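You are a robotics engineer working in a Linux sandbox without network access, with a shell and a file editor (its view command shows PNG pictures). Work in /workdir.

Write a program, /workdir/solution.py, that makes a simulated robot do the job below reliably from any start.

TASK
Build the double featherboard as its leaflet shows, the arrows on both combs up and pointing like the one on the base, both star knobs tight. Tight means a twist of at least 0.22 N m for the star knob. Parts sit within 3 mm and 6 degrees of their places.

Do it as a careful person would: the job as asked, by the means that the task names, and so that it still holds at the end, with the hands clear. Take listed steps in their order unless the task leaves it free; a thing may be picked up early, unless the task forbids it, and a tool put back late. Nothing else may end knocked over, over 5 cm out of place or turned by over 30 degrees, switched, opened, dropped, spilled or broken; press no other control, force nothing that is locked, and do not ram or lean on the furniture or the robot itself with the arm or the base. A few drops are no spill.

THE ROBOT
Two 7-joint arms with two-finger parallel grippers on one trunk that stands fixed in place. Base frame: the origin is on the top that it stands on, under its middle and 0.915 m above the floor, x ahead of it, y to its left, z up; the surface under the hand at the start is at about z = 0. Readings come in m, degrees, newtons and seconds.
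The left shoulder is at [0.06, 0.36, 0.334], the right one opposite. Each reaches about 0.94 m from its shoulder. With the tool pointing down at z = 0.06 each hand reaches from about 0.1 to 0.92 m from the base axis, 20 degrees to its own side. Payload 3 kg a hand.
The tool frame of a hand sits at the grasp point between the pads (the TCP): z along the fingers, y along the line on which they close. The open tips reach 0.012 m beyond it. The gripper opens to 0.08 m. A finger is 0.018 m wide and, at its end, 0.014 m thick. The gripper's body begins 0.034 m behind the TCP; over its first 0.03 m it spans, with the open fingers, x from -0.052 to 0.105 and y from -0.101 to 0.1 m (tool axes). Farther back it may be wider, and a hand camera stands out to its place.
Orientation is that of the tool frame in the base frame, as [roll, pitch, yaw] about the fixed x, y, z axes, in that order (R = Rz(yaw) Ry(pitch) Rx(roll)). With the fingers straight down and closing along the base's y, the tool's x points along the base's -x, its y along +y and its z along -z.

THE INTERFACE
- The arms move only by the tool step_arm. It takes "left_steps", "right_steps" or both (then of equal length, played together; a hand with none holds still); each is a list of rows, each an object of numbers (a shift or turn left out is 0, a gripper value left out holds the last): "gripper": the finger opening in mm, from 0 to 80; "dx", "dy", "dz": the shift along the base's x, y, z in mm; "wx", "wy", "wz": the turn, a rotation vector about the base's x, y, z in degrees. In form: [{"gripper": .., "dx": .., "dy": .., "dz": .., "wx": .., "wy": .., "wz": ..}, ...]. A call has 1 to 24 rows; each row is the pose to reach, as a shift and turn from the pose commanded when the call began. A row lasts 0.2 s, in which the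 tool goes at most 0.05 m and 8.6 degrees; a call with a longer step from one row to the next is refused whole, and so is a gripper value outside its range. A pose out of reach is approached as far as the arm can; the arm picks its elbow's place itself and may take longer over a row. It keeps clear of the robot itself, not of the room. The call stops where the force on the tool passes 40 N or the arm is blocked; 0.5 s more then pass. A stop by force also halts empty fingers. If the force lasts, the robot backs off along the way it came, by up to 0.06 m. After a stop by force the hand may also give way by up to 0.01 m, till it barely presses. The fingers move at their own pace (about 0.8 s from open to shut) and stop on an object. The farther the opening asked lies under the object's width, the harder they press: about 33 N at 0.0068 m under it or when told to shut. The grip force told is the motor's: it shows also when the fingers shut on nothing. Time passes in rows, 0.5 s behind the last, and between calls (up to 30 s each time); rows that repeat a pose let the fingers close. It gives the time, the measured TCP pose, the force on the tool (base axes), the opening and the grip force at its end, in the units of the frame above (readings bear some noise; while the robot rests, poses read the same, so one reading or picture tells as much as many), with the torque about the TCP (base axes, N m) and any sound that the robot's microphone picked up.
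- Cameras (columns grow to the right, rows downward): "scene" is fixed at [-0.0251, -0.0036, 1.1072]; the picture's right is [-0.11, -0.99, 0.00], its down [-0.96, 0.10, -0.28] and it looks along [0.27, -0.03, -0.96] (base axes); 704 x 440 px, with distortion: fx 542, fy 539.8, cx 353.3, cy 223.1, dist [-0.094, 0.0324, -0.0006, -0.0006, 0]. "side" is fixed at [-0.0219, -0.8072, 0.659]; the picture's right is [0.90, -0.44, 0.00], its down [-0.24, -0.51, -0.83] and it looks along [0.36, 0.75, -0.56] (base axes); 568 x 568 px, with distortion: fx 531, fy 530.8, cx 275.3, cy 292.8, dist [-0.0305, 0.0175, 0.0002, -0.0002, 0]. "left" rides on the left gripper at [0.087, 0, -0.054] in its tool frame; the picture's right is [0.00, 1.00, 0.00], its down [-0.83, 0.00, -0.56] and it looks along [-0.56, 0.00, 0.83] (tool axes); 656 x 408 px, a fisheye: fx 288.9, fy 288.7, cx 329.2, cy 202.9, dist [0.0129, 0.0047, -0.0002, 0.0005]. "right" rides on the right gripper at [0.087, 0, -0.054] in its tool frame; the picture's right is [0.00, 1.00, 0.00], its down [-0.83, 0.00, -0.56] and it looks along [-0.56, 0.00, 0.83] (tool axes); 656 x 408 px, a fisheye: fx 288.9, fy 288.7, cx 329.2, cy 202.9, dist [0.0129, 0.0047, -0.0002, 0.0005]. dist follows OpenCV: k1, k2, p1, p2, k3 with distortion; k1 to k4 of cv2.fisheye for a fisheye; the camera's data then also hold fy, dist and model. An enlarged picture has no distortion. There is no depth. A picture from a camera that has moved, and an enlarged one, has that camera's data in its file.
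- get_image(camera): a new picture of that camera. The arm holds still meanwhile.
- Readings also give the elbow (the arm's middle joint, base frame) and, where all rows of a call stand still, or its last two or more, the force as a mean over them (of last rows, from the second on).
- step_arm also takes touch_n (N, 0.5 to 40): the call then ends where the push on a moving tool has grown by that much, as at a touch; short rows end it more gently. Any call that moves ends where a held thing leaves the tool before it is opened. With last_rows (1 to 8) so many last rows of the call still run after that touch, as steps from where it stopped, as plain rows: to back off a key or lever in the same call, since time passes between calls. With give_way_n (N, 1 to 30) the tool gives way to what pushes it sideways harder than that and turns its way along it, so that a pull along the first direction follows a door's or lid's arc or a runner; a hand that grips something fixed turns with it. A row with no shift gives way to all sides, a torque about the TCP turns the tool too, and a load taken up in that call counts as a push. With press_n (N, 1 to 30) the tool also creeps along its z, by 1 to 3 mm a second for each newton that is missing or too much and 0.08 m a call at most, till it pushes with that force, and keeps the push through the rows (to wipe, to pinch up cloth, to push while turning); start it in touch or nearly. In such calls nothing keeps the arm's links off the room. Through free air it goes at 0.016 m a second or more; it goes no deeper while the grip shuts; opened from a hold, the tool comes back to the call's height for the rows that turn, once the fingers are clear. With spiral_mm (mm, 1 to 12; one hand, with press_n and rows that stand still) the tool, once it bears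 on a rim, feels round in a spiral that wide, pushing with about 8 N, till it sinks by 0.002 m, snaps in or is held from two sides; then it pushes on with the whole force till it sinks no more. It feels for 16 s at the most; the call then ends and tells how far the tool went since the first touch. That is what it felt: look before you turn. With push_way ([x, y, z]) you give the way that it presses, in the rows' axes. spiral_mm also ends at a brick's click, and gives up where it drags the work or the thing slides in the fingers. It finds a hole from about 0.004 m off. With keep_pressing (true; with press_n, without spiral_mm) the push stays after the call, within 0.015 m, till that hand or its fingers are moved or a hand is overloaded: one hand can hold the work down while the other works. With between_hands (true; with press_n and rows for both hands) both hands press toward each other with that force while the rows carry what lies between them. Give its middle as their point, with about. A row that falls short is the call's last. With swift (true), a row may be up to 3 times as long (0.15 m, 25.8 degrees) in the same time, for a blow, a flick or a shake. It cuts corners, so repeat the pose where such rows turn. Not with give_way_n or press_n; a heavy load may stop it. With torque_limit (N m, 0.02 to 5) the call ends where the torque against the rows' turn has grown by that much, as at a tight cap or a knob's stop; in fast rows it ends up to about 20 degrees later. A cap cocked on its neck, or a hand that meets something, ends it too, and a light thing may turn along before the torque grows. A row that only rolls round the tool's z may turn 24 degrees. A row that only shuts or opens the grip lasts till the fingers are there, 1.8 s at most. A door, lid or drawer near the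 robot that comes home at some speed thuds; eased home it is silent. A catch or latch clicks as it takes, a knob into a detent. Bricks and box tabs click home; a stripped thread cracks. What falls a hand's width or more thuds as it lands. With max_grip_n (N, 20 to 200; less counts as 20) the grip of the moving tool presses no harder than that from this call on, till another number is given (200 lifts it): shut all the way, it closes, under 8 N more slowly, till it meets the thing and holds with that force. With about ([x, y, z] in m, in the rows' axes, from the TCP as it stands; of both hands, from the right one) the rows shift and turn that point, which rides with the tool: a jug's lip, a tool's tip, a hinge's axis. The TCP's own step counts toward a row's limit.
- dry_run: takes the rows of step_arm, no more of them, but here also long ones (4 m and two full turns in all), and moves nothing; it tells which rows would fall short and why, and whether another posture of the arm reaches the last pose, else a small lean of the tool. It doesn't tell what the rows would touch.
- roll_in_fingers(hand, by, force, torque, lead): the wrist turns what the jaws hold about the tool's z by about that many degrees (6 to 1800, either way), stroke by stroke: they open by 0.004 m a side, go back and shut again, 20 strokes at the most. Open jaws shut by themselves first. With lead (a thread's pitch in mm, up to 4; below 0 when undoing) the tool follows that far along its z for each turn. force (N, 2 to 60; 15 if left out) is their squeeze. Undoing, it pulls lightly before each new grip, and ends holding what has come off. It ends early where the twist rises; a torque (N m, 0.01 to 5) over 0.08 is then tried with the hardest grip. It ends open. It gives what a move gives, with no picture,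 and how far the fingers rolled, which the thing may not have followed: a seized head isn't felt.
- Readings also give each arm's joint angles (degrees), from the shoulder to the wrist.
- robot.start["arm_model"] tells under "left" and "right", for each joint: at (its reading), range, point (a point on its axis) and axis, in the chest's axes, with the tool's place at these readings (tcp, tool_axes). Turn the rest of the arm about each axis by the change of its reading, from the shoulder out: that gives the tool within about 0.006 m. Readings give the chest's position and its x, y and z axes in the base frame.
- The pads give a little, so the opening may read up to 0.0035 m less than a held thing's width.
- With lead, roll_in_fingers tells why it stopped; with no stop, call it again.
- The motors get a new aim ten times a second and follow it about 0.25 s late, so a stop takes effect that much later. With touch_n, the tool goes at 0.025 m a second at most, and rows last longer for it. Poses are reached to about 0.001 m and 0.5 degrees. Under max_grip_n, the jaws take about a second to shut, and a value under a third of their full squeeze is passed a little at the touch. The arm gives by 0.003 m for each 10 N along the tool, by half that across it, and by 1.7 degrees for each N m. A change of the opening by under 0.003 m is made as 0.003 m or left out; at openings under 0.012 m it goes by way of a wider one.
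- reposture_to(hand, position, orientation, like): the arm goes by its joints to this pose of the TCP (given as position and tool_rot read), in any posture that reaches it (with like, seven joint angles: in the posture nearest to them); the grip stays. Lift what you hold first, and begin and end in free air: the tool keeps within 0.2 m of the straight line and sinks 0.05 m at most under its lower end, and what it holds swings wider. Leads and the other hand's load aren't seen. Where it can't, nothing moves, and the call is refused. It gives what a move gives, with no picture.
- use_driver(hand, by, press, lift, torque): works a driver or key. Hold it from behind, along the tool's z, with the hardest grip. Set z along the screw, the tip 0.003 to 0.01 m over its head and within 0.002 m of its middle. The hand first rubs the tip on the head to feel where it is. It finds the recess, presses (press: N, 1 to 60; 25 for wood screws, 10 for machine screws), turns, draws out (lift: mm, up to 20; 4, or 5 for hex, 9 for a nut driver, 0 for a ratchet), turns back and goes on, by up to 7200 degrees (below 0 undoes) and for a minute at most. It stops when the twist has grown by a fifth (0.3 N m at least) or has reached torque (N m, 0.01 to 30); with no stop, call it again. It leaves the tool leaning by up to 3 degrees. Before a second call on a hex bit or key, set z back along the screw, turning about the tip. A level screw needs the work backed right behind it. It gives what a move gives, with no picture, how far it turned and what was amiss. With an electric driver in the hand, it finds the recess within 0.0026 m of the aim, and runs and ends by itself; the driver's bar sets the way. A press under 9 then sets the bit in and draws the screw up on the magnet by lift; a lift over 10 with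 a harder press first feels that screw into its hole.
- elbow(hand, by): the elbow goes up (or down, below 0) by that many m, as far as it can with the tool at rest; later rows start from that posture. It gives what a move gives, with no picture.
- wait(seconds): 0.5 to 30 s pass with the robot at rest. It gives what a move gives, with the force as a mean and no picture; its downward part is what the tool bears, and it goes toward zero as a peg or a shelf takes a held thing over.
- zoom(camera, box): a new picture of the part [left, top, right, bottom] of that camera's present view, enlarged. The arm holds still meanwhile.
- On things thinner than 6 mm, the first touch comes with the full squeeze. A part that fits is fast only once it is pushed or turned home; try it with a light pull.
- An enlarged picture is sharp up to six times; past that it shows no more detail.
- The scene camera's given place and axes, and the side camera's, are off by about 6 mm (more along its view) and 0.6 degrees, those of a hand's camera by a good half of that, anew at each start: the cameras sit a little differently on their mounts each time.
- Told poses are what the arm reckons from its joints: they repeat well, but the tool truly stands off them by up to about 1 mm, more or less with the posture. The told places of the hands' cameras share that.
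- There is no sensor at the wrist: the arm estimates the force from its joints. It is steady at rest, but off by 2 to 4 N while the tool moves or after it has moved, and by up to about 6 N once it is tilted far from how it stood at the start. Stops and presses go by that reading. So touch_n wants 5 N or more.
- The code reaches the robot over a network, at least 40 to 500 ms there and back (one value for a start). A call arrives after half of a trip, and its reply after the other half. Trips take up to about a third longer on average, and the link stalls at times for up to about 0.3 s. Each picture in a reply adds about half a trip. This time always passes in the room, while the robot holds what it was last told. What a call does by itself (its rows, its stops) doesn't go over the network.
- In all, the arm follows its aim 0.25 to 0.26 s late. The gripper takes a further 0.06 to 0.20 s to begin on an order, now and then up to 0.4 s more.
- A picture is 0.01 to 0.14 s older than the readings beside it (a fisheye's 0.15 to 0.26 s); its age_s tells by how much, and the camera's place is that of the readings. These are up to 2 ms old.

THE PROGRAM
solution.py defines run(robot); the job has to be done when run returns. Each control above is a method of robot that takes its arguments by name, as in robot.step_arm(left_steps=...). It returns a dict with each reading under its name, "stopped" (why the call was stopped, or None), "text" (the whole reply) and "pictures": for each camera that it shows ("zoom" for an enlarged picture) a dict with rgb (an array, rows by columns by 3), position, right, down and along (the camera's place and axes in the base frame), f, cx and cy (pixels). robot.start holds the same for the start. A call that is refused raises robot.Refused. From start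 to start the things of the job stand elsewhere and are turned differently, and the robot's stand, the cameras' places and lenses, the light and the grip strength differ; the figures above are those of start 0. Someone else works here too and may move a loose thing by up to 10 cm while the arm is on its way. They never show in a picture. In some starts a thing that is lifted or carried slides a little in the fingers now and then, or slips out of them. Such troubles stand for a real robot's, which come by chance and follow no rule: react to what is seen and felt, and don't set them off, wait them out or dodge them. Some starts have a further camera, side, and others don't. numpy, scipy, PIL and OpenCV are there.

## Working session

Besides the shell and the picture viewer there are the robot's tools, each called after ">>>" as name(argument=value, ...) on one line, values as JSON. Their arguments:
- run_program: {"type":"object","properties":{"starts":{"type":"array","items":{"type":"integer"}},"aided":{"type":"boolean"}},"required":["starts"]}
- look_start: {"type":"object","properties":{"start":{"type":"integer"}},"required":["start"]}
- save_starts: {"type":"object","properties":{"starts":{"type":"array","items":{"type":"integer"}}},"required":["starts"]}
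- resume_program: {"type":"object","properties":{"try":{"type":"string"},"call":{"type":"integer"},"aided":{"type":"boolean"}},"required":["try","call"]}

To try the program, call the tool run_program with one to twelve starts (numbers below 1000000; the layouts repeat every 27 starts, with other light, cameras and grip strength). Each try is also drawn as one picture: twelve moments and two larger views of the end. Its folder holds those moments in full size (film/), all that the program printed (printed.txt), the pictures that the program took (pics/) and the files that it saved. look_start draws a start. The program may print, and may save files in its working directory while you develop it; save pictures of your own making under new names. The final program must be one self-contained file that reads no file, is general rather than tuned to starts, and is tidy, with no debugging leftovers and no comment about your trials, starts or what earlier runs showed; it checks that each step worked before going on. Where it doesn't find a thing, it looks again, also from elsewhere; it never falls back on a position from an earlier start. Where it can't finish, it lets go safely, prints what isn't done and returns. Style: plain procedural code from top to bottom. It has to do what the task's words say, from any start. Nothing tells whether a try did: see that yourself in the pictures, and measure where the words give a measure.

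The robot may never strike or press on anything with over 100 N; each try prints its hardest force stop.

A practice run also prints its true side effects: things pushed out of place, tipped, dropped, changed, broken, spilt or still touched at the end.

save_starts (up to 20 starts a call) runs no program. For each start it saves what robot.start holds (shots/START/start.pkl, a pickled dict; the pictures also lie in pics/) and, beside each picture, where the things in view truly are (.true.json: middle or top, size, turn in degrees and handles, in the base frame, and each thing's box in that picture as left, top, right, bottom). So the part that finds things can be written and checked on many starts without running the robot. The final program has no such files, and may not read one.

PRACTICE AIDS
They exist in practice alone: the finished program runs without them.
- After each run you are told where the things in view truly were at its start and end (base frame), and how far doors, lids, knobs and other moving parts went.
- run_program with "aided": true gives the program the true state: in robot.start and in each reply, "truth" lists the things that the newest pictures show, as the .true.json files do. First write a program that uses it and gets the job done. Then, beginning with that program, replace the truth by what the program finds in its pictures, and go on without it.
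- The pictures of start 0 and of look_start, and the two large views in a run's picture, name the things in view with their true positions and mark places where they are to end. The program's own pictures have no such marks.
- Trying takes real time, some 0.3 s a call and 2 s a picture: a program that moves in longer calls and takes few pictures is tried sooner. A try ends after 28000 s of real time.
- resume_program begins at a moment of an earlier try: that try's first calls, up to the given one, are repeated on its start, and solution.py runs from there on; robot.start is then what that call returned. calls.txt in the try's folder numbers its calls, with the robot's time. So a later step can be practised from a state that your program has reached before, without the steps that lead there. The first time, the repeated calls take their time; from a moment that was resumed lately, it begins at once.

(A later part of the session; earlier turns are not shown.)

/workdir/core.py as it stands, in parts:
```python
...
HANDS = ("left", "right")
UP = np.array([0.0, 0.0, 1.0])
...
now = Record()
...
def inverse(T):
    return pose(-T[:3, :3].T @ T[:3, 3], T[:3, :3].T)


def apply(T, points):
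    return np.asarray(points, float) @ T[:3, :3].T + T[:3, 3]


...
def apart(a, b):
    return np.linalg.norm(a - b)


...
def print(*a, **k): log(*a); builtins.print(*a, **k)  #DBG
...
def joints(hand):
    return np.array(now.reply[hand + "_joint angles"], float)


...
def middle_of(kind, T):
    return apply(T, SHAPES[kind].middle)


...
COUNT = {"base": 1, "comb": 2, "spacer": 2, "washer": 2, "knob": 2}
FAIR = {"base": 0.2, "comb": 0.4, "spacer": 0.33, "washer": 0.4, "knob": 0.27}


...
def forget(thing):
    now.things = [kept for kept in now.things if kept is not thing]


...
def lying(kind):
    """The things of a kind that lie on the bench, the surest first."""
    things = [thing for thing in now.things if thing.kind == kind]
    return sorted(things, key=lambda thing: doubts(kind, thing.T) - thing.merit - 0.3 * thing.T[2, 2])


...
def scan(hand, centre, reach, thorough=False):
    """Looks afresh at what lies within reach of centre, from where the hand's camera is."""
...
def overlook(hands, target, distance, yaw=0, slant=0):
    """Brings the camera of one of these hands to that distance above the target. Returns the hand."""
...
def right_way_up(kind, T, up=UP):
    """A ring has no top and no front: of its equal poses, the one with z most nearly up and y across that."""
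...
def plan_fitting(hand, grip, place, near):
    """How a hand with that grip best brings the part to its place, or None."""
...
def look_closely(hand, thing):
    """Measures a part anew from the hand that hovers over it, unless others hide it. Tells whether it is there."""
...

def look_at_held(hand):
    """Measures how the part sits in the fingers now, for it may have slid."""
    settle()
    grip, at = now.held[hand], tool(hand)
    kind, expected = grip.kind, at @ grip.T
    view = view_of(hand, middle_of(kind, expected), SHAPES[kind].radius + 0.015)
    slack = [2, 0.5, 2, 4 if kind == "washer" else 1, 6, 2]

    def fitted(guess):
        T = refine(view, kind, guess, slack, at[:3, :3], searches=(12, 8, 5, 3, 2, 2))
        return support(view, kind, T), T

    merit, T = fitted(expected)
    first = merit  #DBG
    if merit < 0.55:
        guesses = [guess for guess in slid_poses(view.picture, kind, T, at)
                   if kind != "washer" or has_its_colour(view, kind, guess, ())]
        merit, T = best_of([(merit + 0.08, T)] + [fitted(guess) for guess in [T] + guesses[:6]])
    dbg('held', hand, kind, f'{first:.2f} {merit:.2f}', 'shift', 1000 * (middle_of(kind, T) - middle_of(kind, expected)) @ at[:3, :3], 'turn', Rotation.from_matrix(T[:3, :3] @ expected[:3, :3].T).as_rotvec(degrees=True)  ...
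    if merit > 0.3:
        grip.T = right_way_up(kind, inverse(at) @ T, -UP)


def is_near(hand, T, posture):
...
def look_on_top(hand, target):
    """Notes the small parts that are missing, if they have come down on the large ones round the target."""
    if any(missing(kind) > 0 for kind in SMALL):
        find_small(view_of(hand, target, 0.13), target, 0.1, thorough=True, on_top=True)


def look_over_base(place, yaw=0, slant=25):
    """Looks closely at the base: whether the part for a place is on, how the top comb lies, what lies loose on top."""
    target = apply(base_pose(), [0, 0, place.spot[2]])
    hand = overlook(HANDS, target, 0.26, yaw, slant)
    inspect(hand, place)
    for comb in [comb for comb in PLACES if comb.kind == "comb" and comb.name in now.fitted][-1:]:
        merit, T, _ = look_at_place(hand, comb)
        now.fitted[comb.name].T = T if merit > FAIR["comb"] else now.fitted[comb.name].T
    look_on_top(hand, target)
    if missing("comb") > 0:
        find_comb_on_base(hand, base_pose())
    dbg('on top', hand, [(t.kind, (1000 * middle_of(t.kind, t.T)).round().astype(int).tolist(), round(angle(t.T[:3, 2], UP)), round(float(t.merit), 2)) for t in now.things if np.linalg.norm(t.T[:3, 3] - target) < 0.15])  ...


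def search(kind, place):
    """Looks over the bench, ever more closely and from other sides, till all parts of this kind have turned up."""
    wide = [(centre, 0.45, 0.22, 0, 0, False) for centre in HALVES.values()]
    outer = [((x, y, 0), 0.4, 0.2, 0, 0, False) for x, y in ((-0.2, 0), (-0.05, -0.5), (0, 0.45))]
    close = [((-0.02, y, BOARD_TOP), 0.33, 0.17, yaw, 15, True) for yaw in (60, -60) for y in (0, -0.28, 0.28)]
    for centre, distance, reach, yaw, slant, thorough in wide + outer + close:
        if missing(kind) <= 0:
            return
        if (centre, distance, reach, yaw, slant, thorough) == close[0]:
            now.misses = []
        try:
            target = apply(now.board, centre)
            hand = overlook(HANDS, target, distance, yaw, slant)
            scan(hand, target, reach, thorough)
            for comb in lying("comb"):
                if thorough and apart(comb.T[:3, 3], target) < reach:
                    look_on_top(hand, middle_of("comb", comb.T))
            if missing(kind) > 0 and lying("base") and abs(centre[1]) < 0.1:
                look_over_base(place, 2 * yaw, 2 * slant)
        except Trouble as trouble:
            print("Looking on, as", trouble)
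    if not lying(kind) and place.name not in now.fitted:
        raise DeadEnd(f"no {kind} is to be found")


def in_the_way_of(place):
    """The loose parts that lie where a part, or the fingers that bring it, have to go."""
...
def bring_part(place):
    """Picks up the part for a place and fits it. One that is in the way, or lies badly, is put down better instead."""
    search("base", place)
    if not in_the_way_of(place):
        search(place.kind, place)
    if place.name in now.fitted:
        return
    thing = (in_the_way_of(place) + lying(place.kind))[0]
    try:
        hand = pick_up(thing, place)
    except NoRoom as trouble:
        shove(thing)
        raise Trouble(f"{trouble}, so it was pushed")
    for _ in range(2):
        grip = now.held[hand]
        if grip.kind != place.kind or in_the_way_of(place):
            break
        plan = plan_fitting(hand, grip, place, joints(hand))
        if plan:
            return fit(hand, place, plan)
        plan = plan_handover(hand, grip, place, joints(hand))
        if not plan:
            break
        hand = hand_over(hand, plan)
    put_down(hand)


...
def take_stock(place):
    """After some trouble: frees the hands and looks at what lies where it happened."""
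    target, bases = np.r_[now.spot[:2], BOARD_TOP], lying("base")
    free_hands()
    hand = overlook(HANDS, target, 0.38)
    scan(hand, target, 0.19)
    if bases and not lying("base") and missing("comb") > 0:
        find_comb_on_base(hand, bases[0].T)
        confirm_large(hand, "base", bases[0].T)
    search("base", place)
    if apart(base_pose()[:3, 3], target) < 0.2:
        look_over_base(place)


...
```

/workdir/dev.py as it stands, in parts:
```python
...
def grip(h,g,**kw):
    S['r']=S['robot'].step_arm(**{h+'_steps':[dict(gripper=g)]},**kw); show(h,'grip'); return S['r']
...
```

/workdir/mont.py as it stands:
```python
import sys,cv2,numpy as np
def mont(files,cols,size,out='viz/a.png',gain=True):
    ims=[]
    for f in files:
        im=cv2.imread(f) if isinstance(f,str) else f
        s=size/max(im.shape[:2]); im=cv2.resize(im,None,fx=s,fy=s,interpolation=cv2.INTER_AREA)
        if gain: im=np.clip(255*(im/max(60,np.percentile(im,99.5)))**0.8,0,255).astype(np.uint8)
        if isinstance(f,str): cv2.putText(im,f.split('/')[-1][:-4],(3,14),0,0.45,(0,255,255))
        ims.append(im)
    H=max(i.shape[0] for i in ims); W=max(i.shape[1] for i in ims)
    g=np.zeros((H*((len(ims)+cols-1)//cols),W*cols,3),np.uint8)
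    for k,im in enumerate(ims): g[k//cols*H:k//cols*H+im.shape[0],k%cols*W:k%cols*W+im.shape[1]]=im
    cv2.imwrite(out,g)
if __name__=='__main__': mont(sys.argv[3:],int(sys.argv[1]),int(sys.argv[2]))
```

```bash
cd /workdir; for s in 168 171; do echo == $s; grep -E 'on top|hover|^At|scan|shove' runs/041_start$s/log.txt | python3 -c "
import sys,re
for l in sys.stdin:
    l=l.strip()
    if 'scan' in l or 'on top' in l:
        l=l[:l.index(' [(')]+' '+' '.join(re.findall(r\"\('spacer'[^)]*\)\",l))
    print(l[:170])
" | sed -n '6,62p'; done
```

```text
== 168
[105] scan left [0.41   0.2417 0.012 ] ('spacer', [334, -405, 11], 89, 0.6)
[118] scan left [0.3337 0.19   0.012 ] ('spacer', [334, -405, 11], 89, 0.6)
[137] scan right [ 0.3339 -0.25    0.012 ] ('spacer', [334, -406, 11], 89, 0.66)
[148] scan right [ 0.1588 -0.0001 -0.    ] ('spacer', [334, -406, 11], 89, 0.66) ('spacer', [191, -134, 11], 87, 0.49)
[160] hover right spacer 0.71 then 0.71 colour True at [ 0.3347 -0.4041  0.0102] moved [ 1.   1.4 -0.7] tilt 90
[200] hover right spacer 0.93 then 0.91 colour True at [ 0.337 -0.321  0.022] moved [ 2.5 -0.5 -3.7] tilt 0
[211] hover left spacer 0.87 then 0.86 colour False at [ 0.3382 -0.321   0.022 ] moved [ 1.2 -0.   0. ] tilt 0
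[257] hover right spacer 0.21 then 0.21 colour False at [ 0.1811 -0.1363  0.0113] moved [-9.9 -2.3  0.5] tilt 90
At the second spacer: the spacer is not where it was
[267] scan right [ 0.191 -0.134  0.012] ('spacer', [193, -139, 11], 90, 0.48)
[277] on top right 
[288] hover left spacer 0.16 then 0.16 colour False at [ 0.1992 -0.1395  0.023 ] moved [ 5.9 -0.5 11.9] tilt 91
At the second spacer: the spacer is not where it was
[297] scan right [ 0.1933 -0.139   0.012 ] 
[307] on top right ('spacer', [303, 18, 56], 57, 0.4)
[307] shove right spacer [0.09   0.0004 0.0001] lean 0 at [0.2656 0.0178 0.0554]
At the second spacer: no hand can take the spacer at [0.295 0.018 0.051], so it was pushed
[340] scan right [0.393  0.0184 0.012 ] 
[356] on top left 
[369] scan left [0.3337 0.19   0.012 ] 
[387] scan right [ 0.3339 -0.25    0.012 ] 
[398] scan right [ 0.1588 -0.0001 -0.    ] ('spacer', [191, -129, 23], 87, 0.5)
[411] hover right spacer 0.08 then 0.08 colour True at [ 0.1853 -0.153   0.0105] moved [ -5.2 -23.6 -12.6] tilt 91
At the second spacer: the spacer is not where it was
[418] scan right [ 0.1905 -0.1295  0.012 ] 
[427] on top right 
[441] scan left [0.3337 0.19   0.012 ] 
[458] scan right [ 0.3339 -0.25    0.012 ] 
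[470] scan right [ 0.1588 -0.0001 -0.    ] 
[478] on top right ('spacer', [307, 59, 52], 89, 0.27)
[490] hover right spacer 0.10 then 0.10 colour True at [0.3081 0.0534 0.0524] moved [ 1.1 -5.9 -0. ] tilt 87
At the second spacer: the spacer is not where it was
[496] scan left [0.307  0.0593 0.012 ] 
[504] on top left 
[514] scan left [0.3337 0.19   0.012 ] 
[530] scan right [ 0.3339 -0.25    0.012 ] 
[543] scan right [ 0.1588 -0.0001 -0.    ] 
[551] on top right 
[565] scan right [ 0.3091 -0.5001 -0.    ] 
[573] scan left [0.3586 0.45   0.    ] 
[586] scan right [ 0.3388 -0.      0.012 ] 
[594] on top right ('spacer', [313, -69, 53], 87, 0.41)
[606] hover right spacer 0.13 then 0.13 colour True at [ 0.3204 -0.043   0.0526] moved [ 7.1 26.2 -0. ] tilt 91
At the second spacer: the spacer is not where it was
[615] scan left [ 0.3133 -0.0692  0.012 ] 
[624] on top left 
[635] scan left [0.3337 0.19   0.012 ] 
[654] scan right [ 0.3339 -0.25    0.012 ] 
[669] scan right [ 0.1588 -0.0001 -0.    ] ('spacer', [191, -134, 11], 93, 0.49)
[686] hover left spacer 0.17 then 0.17 colour False at [ 0.2034 -0.1357  0.0228] moved [12.  -1.7 11.8] tilt 90
At the second spacer: the spacer is not where it was
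[696] scan right [ 0.1913 -0.134   0.012 ] ('spacer', [193, -138, 23], 90, 0.49)
[708] on top right 
[714] hover right spacer 0.25 then 0.25 colour False at [ 0.1931 -0.142   0.0109] moved [  0.3  -4.3 -12.2] tilt 85
At the second spacer: the spacer is not where it was
[719] scan right [ 0.1928 -0.1377  0.012 ] ('spacer', [194, -139, 11], 90, 0.47)
[730] on top right 
== 171
[78] hover right comb 0.80 then 0.80 colour True at [0.2353 0.3299 0.0276] moved [0.3 1.6 0.4] tilt 0
[137] hover right spacer 0.75 then 0.73 colour True at [0.1616 0.2352 0.022 ] moved [-0.1 -0.9 -0.1] tilt 0
At the first spacer: dropped on purpose
[177] scan left [0.3691 0.3476 0.012 ] ('spacer', [419, 207, 22], 1, 0.73)
[188] scan left [0.2765 0.2921 0.012 ] ('spacer', [419, 207, 22], 1, 0.71)
[204] scan right [ 0.2801 -0.1478  0.012 ] ('spacer', [419, 207, 22], 1, 0.71)
[218] scan left [ 0.103   0.1007 -0.    ] ('spacer', [419, 207, 22], 1, 0.71)
[227] on top left 
[242] scan right [ 0.2572 -0.398  -0.    ] ('spacer', [419, 207, 22], 1, 0.71)
[252] scan left [ 0.2993  0.5523 -0.    ] ('spacer', [419, 207, 22], 1, 0.71)
[268] scan right [0.283  0.1022 0.012 ] ('spacer', [415, 206, 22], 1, 0.73)
[276] on top right ('spacer', [263, 31, 52], 92, 0.34)
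[292] hover left spacer 0.84 then 0.83 colour True at [0.4189 0.2079 0.022 ] moved [3.8 1.9 0.3] tilt 0
[342] hover left spacer 0.10 then 0.10 colour True at [0.2595 0.016  0.0548] moved [ -3.5 -14.6   2.7] tilt 100
At the second spacer: the spacer is not where it was
[353] scan right [0.263  0.0306 0.012 ] 
[363] on top right ('spacer', [251, 160, 56], 61, 0.28)
At the second spacer: the spacer can neither be taken nor pushed clear
[388] scan left [0.2508 0.16   0.012 ] 
[395] on top left 
[408] scan left [0.2765 0.2921 0.012 ] 
[421] scan right [ 0.2801 -0.1478  0.012 ] 
[436] scan left [ 0.103   0.1007 -0.    ] 
[444] on top left 
[458] scan right [ 0.2572 -0.398  -0.    ] 
[468] scan left [ 0.2993  0.5523 -0.    ] 
[482] scan right [0.283  0.1022 0.012 ] 
[488] on top right ('spacer', [265, 30, 53], 93, 0.34)
[505] hover left spacer 0.12 then 0.11 colour True at [0.2846 0.0532 0.052 ] moved [19.6 23.3 -1.4] tilt 1
At the second spacer: the spacer is not where it was
[515] scan right [0.265  0.0299 0.012 ] ('spacer', [141, -58, 11], 84, 0.36)
[524] on top right 
[541] hover left spacer 0.18 then 0.18 colour True at [ 0.1421 -0.0594  0.0111] moved [ 1.5 -1.6  0.1] tilt 87
At the second spacer: the spacer is not where it was
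[554] scan right [ 0.1405 -0.0578  0.012 ] ('spacer', [141, -38, 11], 89, 0.48)
[566] on top left 
[572] hover left spacer 0.16 then 0.16 colour True at [ 0.1372 -0.0389  0.0111] moved [-3.7 -0.5 -0. ] tilt 91
At the second spacer: the spacer is not where it was
[582] scan right [ 0.1409 -0.0383  0.012 ] ('spacer', [141, -37, 11], 90, 0.46)
[593] on top left 
[608] hover right spacer 0.12 then 0.12 colour False at [ 0.1289 -0.0387  0.0111] moved [-12.   -1.4   0.1] tilt 92
At the second spacer: the spacer is not where it was
[622] scan left [ 0.1409 -0.0373  0.012 ] ('spacer', [143, -39, 23], 90, 0.34)
[630] on top left 
At the second spacer: the left arm has no room where it is to go
[639] scan left [ 0.1433 -0.0392  0.012 ] 
[646] on top left 
[657] scan left [0.2765 0.2921 0.012 ] 
[671] scan right [ 0.2801 -0.1478  0.012 ] ('spacer', [249, -287, 23], 89, 0.35)
[683] hover right spacer 0.04 then 0.04 colour False at [ 0.2472 -0.2766  0.023 ] moved [-2.2 10.7 -0. ] tilt 91
At the second spacer: the spacer is not where it was
[688] scan right [ 0.2494 -0.2873  0.012 ] 
[702] scan left [0.2765 0.2921 0.012 ] 
[716] scan right [ 0.2801 -0.1478  0.012 ] 
[731] scan left [ 0.103   0.1007 -0.    ] 
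[740] on top left 
[756] scan right [ 0.2572 -0.398  -0.    ] 
```

```bash
cd /workdir; python3 mont.py 5 380 runs/041_start168/v*_{257,288,411,490,606,686}_hover.jpg runs/041_start171/v*_{342,541,572,683}_hover.jpg
```

```text
(no output)
```

View /workdir/viz/a.png

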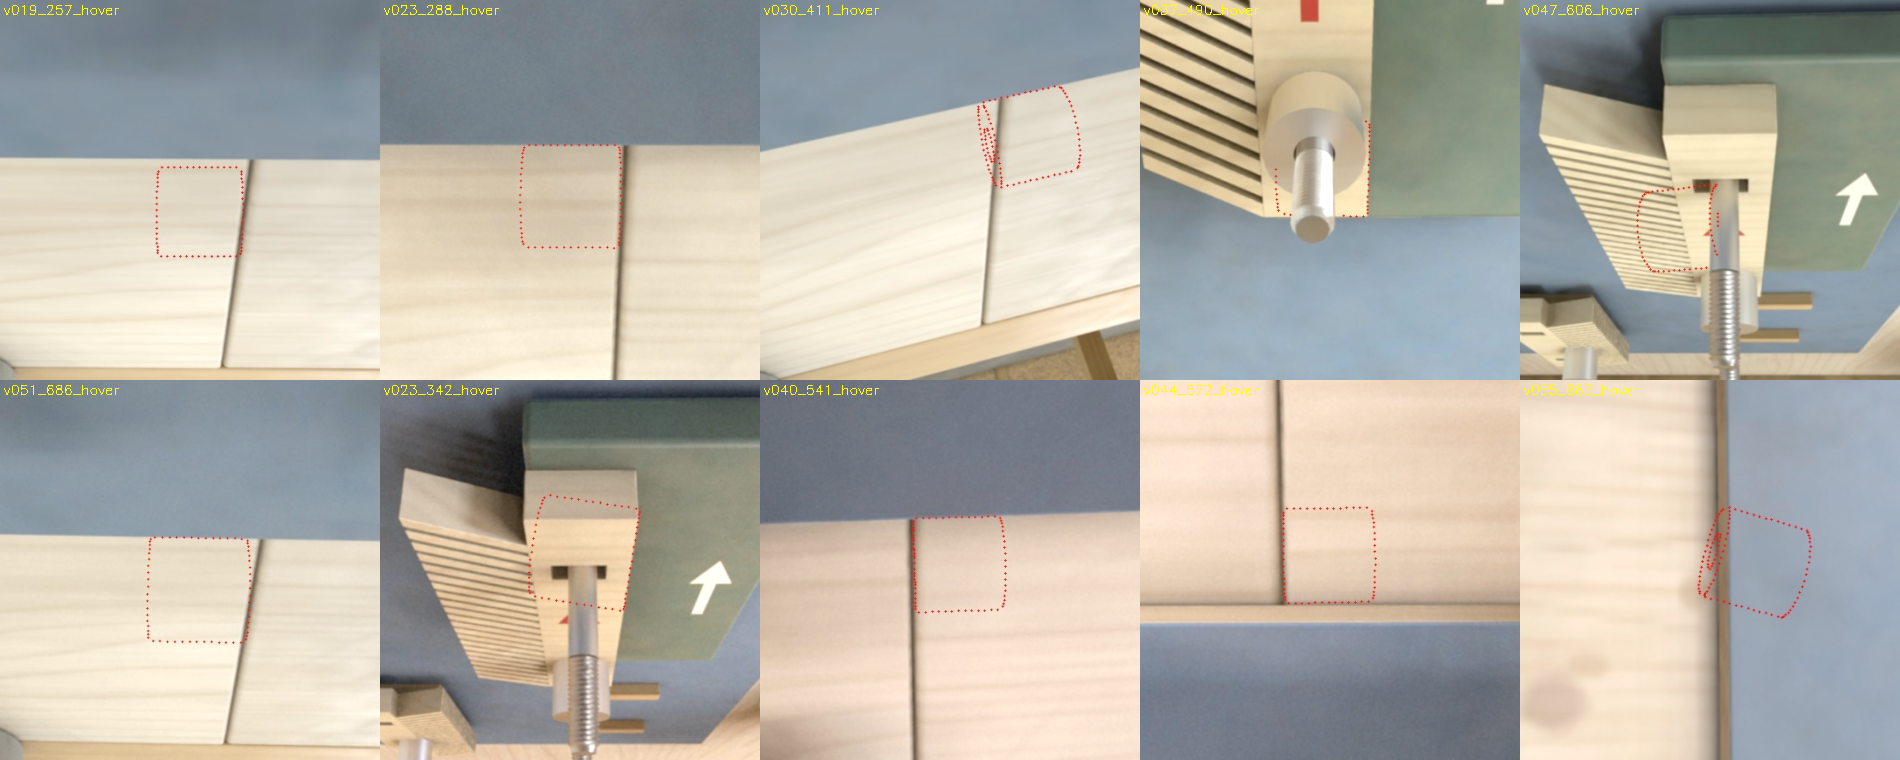

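```bash
cd /workdir; grep -n -B12 -A4 'washer slipped' runs/041_start170/log.txt | cut -c1-240; ls runs/041_start170/film; ls runs/041_start170/pics | tail -5
```

```text
148-[964] scan left [0.332  0.1136 0.012 ] [('washer', [361, -185, 21], 1, 0.62), ('knob', [422, -111, 24], 1, 0.47), ('base', [284, 51, 28], 0, 0.58), ('knob', [449, -37, 24], 1, 0.53)]
149-[979] base left 0.49 at [0.3074 0.051  0.0121] moved [0.2242 0.2017 0.3212] yaw 0.2
150-[979] inspect left first washer 0.19 False off [-2.1  1.3  1. ] tilt 5.6 yaw 0.0
151-[979] on top left [('base', [284, 51, 28], 0, 0.58), ('washer', [329, 115, 77], 15, 0.54)]
152-[979] plan left washer plan_fitting lean 15 yaw -88 cost 67 179
153-[993] hover left washer 0.65 then 0.64 colour True at [0.3327 0.1163 0.0732] moved [ 3.4  1.5 -3.5] tilt 14
154-[1008] grasp left washer True opening 0.0223 off [ 0.4 -2.7 -0.4]
155-[1016] base left 0.35 at [0.3077 0.0509 0.0121] moved [ 0.3518 -0.1097 -0.0268] yaw 1.1
156-[1016] held left washer 0.08 0.16 shift [0.0267 0.0078 0.2694] turn [-0.3  1.7  0. ]
157-[1016] fitting left yaw 0 drop 0.002 cost -10
158-[1025] over the stud [0.1 0.  5.3]
159-[1028] lowered [ 0.7 44.7 74.8] stopped in row 9 (left hand): the force on the tool changed by as much as was asked; the commanded pose now lies on the row's line, as far along as the tool got
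160:At the first washer: a washer slipped out of the left hand
161-[1043] scan left [0.3081 0.0949 0.012 ] [('washer', [361, -185, 21], 1, 0.62), ('knob', [422, -111, 24], 1, 0.47), ('base', [283, 51, 28], 0, 0.58), ('knob', [449, -37, 24], 1, 0.49)]
162-[1058] base left 0.49 at [0.307  0.0515 0.0121] moved [0.6599 0.3797 0.1877] yaw 1.1
163-[1058] inspect left first washer 0.14 False off [-1.3 -0.7  1.9] tilt 12.8 yaw -0.0
164-[1058] on top left [('base', [284, 51, 28], 0, 0.58)]
00_0s.png
01_52s.png
02_89s.png
03_143s.png
04_242s.png
05_347s.png
06_558s.png
07_732s.png
08_912s.png
09_1126s.png
10_1322s.png
11_1629s.png
862_zoom.png
863_zoom.json
863_zoom.png
864_zoom.json
864_zoom.png
```

View /workdir/runs/041_start170/film.png

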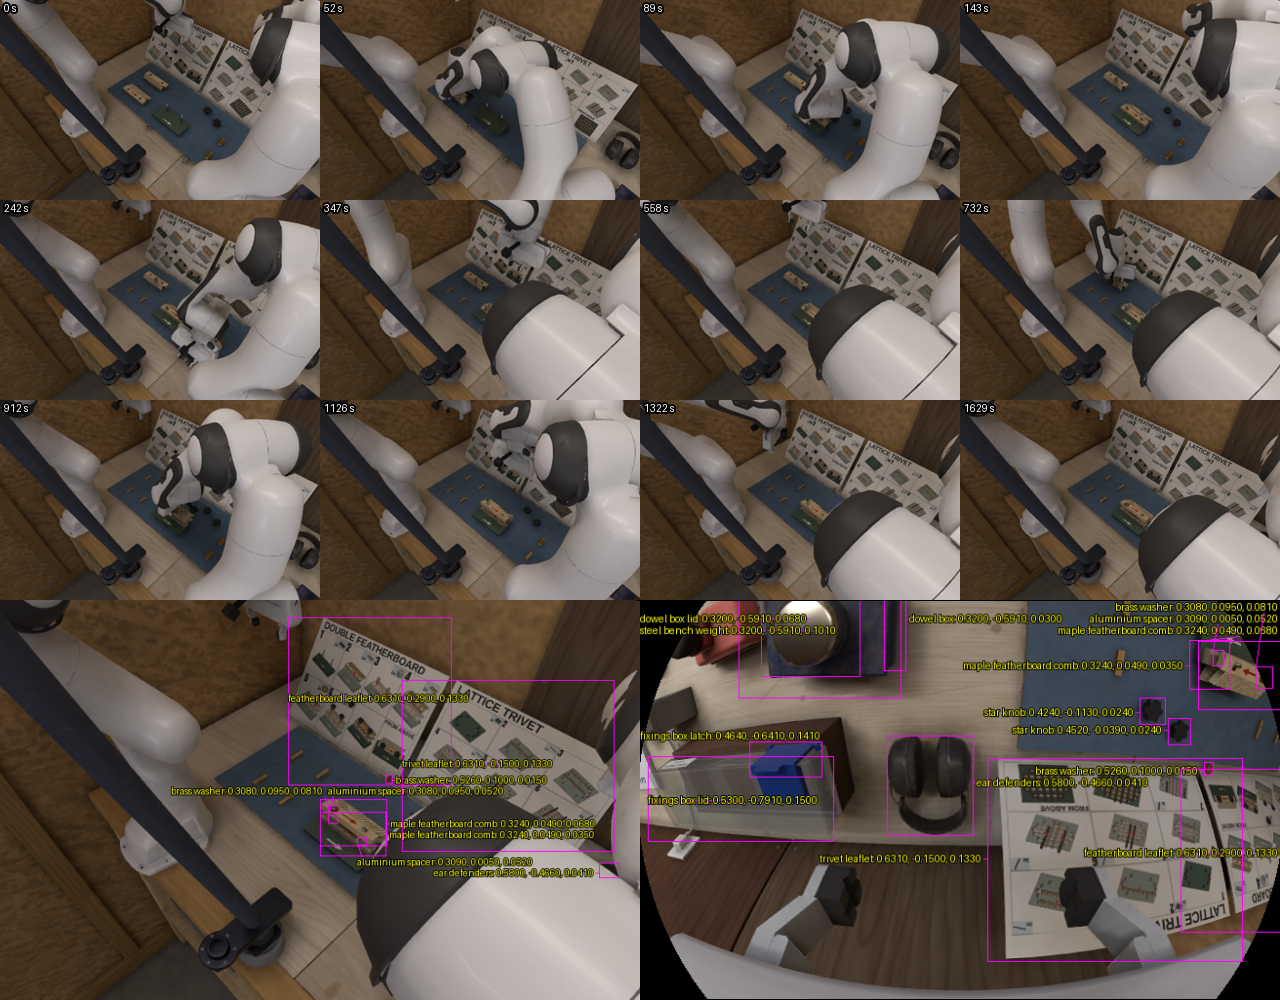

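```bash
cd /workdir; grep -E '\] held ' runs/03[89]*/log.txt runs/04*/log.txt | awk '$6<0.45' | cut -c1-150; grep -E '\] held ' runs/03[89]*/log.txt runs/04*/log.txt | wc -l; python3 mont.py 4 450 runs/041_start170/v*_{993_hover,1016_held,1016_base}.jpg
```

```text
runs/038_start137/log.txt:[769] held right knob 0.36 0.44 shift [-0.2027 -0.026  -0.1127] turn [-0.2127  0.2618  0.0195]
runs/038_start140/log.txt:[392] held left washer 0.30 0.38 shift [0.3153 0.2319 0.2076] turn [-0.1518  0.6977  0.0087]
runs/038_start141/log.txt:[534] held left knob 0.35 0.43 shift [-0.5398  0.207  -0.1577] turn [0.1597 0.3404 0.1757]
runs/038_start142/log.txt:[638] held right knob 0.31 0.39 shift [-0.086   0.0661 -0.204 ] turn [ 0.0338  0.2203 -0.1204]
runs/038_start143/log.txt:[707] held right knob 0.08 0.41 shift [1.  0.1 4.3] turn [ 0.2  1.3 -0.1]
runs/038_start144/log.txt:[256] held left comb 0.19 0.32 shift [-1.1 -0.   3.4] turn [-0.1  1.1  0.2]
runs/038_start144/log.txt:[279] held left comb 0.11 0.24 shift [-0.4  0.2 -3.6] turn [ 0.7  7.7 -0.7]
runs/038_start144/log.txt:[286] held left comb 0.10 0.30 shift [ 4.1  0.3 -6. ] turn [ 0.7  7.5 -0.3]
runs/038_start155/log.txt:[375] held left knob 0.32 0.41 shift [-1.8 -0.1  0.6] turn [-0.2636 -0.3106  0.0083]
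runs/039_start148/log.txt:[425] held left knob 0.28 0.36 shift [-0.8  0.3  0.1] turn [ 0.2979  0.1931 -0.2034]
runs/039_start148/log.txt:[694] held left knob 0.32 0.40 shift [-0.3355  0.3874  0.0312] turn [0.061  0.419  0.0411]
runs/039_start151/log.txt:[462] held left knob 0.24 0.33 shift [-0.1  0.9  0.2] turn [-1.6  1.1  1. ]
runs/039_start153/log.txt:[243] held left comb 0.34 0.42 shift [ 1.6  0.7 -0.5] turn [-0.1316 -0.2148  0.6261]
runs/039_start157/log.txt:[754] held right knob 0.34 0.42 shift [-0.1356 -0.0493  0.2562] turn [-0.5  0.8  0.5]
runs/039_start157/log.txt:[852] held left knob 0.26 0.42 shift [-1.4  0.2  0.1] turn [ 0.2234  0.3083 -0.5332]
runs/040_start159/log.txt:[671] held left knob 0.36 0.44 shift [-0.8  0.5  0.8] turn [ 0.5895  0.4647 -0.2063]
runs/040_start159/log.txt:[711] held left knob 0.25 0.44 shift [-2.2  0.2  0.4] turn [-0.265   0.3404 -0.2004]
runs/040_start160/log.txt:[137] held left comb 0.30 0.43 shift [-1.1 -1.9 -0.4] turn [-0.0552 -0.0539  0.0054]
runs/040_start160/log.txt:[1101] held left knob 0.05 0.41 shift [1.2 0.1 2. ] turn [-0.0064  0.2746 -0.5225]
runs/040_start165/log.txt:[940] held left knob 0.05 0.27 shift [-3.9 -0.7  0.8] turn [ 0.1 -0.4 -2.3]
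runs/040_start166/log.txt:[733] held left knob 0.36 0.44 shift [-0.4484 -0.0347  0.0799] turn [-0.7  1.7  0.1]
runs/040_start166/log.txt:[772] held right knob 0.36 0.44 shift [0.342  0.6485 0.0887] turn [0.1 0.4 1.2]
runs/041_start167/log.txt:[622] held right washer 0.09 0.17 shift [-0.252   0.0366 -0.4397] turn [-0.5 -0.9 -0. ]
runs/041_start169/log.txt:[776] held left knob 0.34 0.43 shift [-1.8  0.1  0.8] turn [ 0.0471  0.0241 -0.1405]
runs/041_start170/log.txt:[864] held left comb 0.31 0.39 shift [-0.1 -0.8 -1.5] turn [ 0.0797 -0.2265  0.1523]
runs/041_start170/log.txt:[1016] held left washer 0.08 0.16 shift [0.0267 0.0078 0.2694] turn [-0.3  1.7  0. ]
runs/041_start172/log.txt:[733] held right knob 0.33 0.41 shift [-0.1603 -0.1734 -0.0579] turn [-0.3948  0.538  -0.2625]
550
```

View /workdir/viz/a.png

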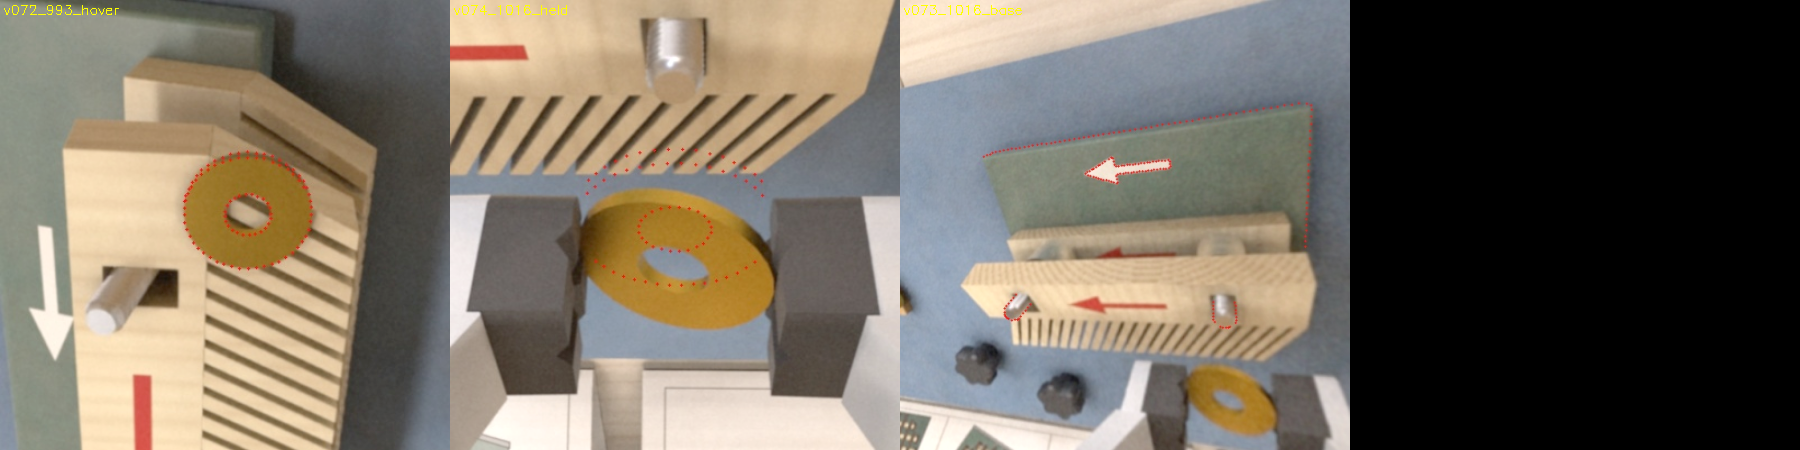

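```bash
cd /workdir; python3 - <<'E'
p='src/k_run.py'; s=open(p).read()
def rep(old,new):
    global s
    assert s.count(old)==1, old
    s=s.replace(old,new)
rep('''def look_over_base(place, yaw=0, slant=25):''','''def look_round(target, distance, reach, yaw=0, slant=0, thorough=False):
    """Looks afresh at what lies within reach of the target, on loose combs too. Returns the hand that looked."""
    hand = overlook(HANDS, target, distance, yaw, slant)
    scan(hand, target, reach, thorough)
    for comb in lying("comb"):
        if apart(comb.T[:3, 3], target) < reach:
            look_on_top(hand, middle_of("comb", comb.T))
    return hand


def weed_out():
    """Has a nearer look at each spacer that was only faintly seen, for from afar a corner may pass for one."""
    for thing in lying("spacer"):
        if thing.merit < SURE:
            spot, thing.merit = middle_of(thing.kind, thing.T), SURE
            if not look_closely(overlook(HANDS, spot, 0.19, slant=20), thing):
                forget(thing)
                now.misses += [spot, spot]


def look_over_base(place, yaw=0, slant=25):''')
rep('''            target = apply(now.board, centre)
            hand = overlook(HANDS, target, distance, yaw, slant)
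            scan(hand, target, reach, thorough)
            for comb in lying("comb"):
                if thorough and apart(comb.T[:3, 3], target) < reach:
                    look_on_top(hand, middle_of("comb", comb.T))
''','''            look_round(apply(now.board, centre), distance, reach, yaw, slant, thorough)
            weed_out()
''')
rep('''                look_over_base(place, 2 * yaw, 2 * slant)
''','''                look_over_base(place, 2 * yaw, 2 * slant)
                weed_out()
''')
rep('''    search("base", place)
    if not in_the_way_of(place):''','''    weed_out()
    search("base", place)
    if not in_the_way_of(place):''')
rep('''    hand = overlook(HANDS, target, 0.38)
    scan(hand, target, 0.19)
''','''    hand = look_round(target, 0.38, 0.19)
''')
open(p,'w').write(s)
p='src/g_find.py'; s=open(p).read()
rep('''FAIR = {"base": 0.2, "comb": 0.4, "spacer": 0.33, "washer": 0.4, "knob": 0.27}
''','''
# How well a picture has to bear out a part's edges for the part to be taken as seen, and to leave no doubt.
FAIR = {"base": 0.2, "comb": 0.4, "spacer": 0.33, "washer": 0.4, "knob": 0.27}
SURE = 0.55
''')
open(p,'w').write(s)
p='src/i_hand.py'; s=open(p).read()
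rep('''    """Measures how the part sits in the fingers now, for it may have slid."""''','''    """Measures how the part sits in the fingers now, for it may have slid. Tells whether it is seen to sit straight."""''')
rep('''    if merit < 0.55:
''','''    if merit < SURE:
''')
rep('''        grip.T = right_way_up(kind, inverse(at) @ T, -UP)
''','''        grip.T = right_way_up(kind, inverse(at) @ T, -UP)
    return merit > 0.2
''')
open(p,'w').write(s)
p='src/j_fit.py'; s=open(p).read()
rep('''        look_at_held(hand)
        plan = plan_fitting(hand, grip, place, joints(hand))
        if plan is None:
''','''        plan = look_at_held(hand) and plan_fitting(hand, grip, place, joints(hand))
        if not plan:
''')
open(p,'w').write(s)
E
sed -i 's/Measures how the part sits in the fingers now, for it may have slid. Tells whether it is seen to sit straight./Measures how the part sits in the fingers now, for it may have slid. Tells whether that could be seen./' src/i_hand.py
python3 build.py exp/drops2.py; python3 -c "import solution"; awk 'length>120 && !/#DBG/' core.py
```

```text
(no output)
```

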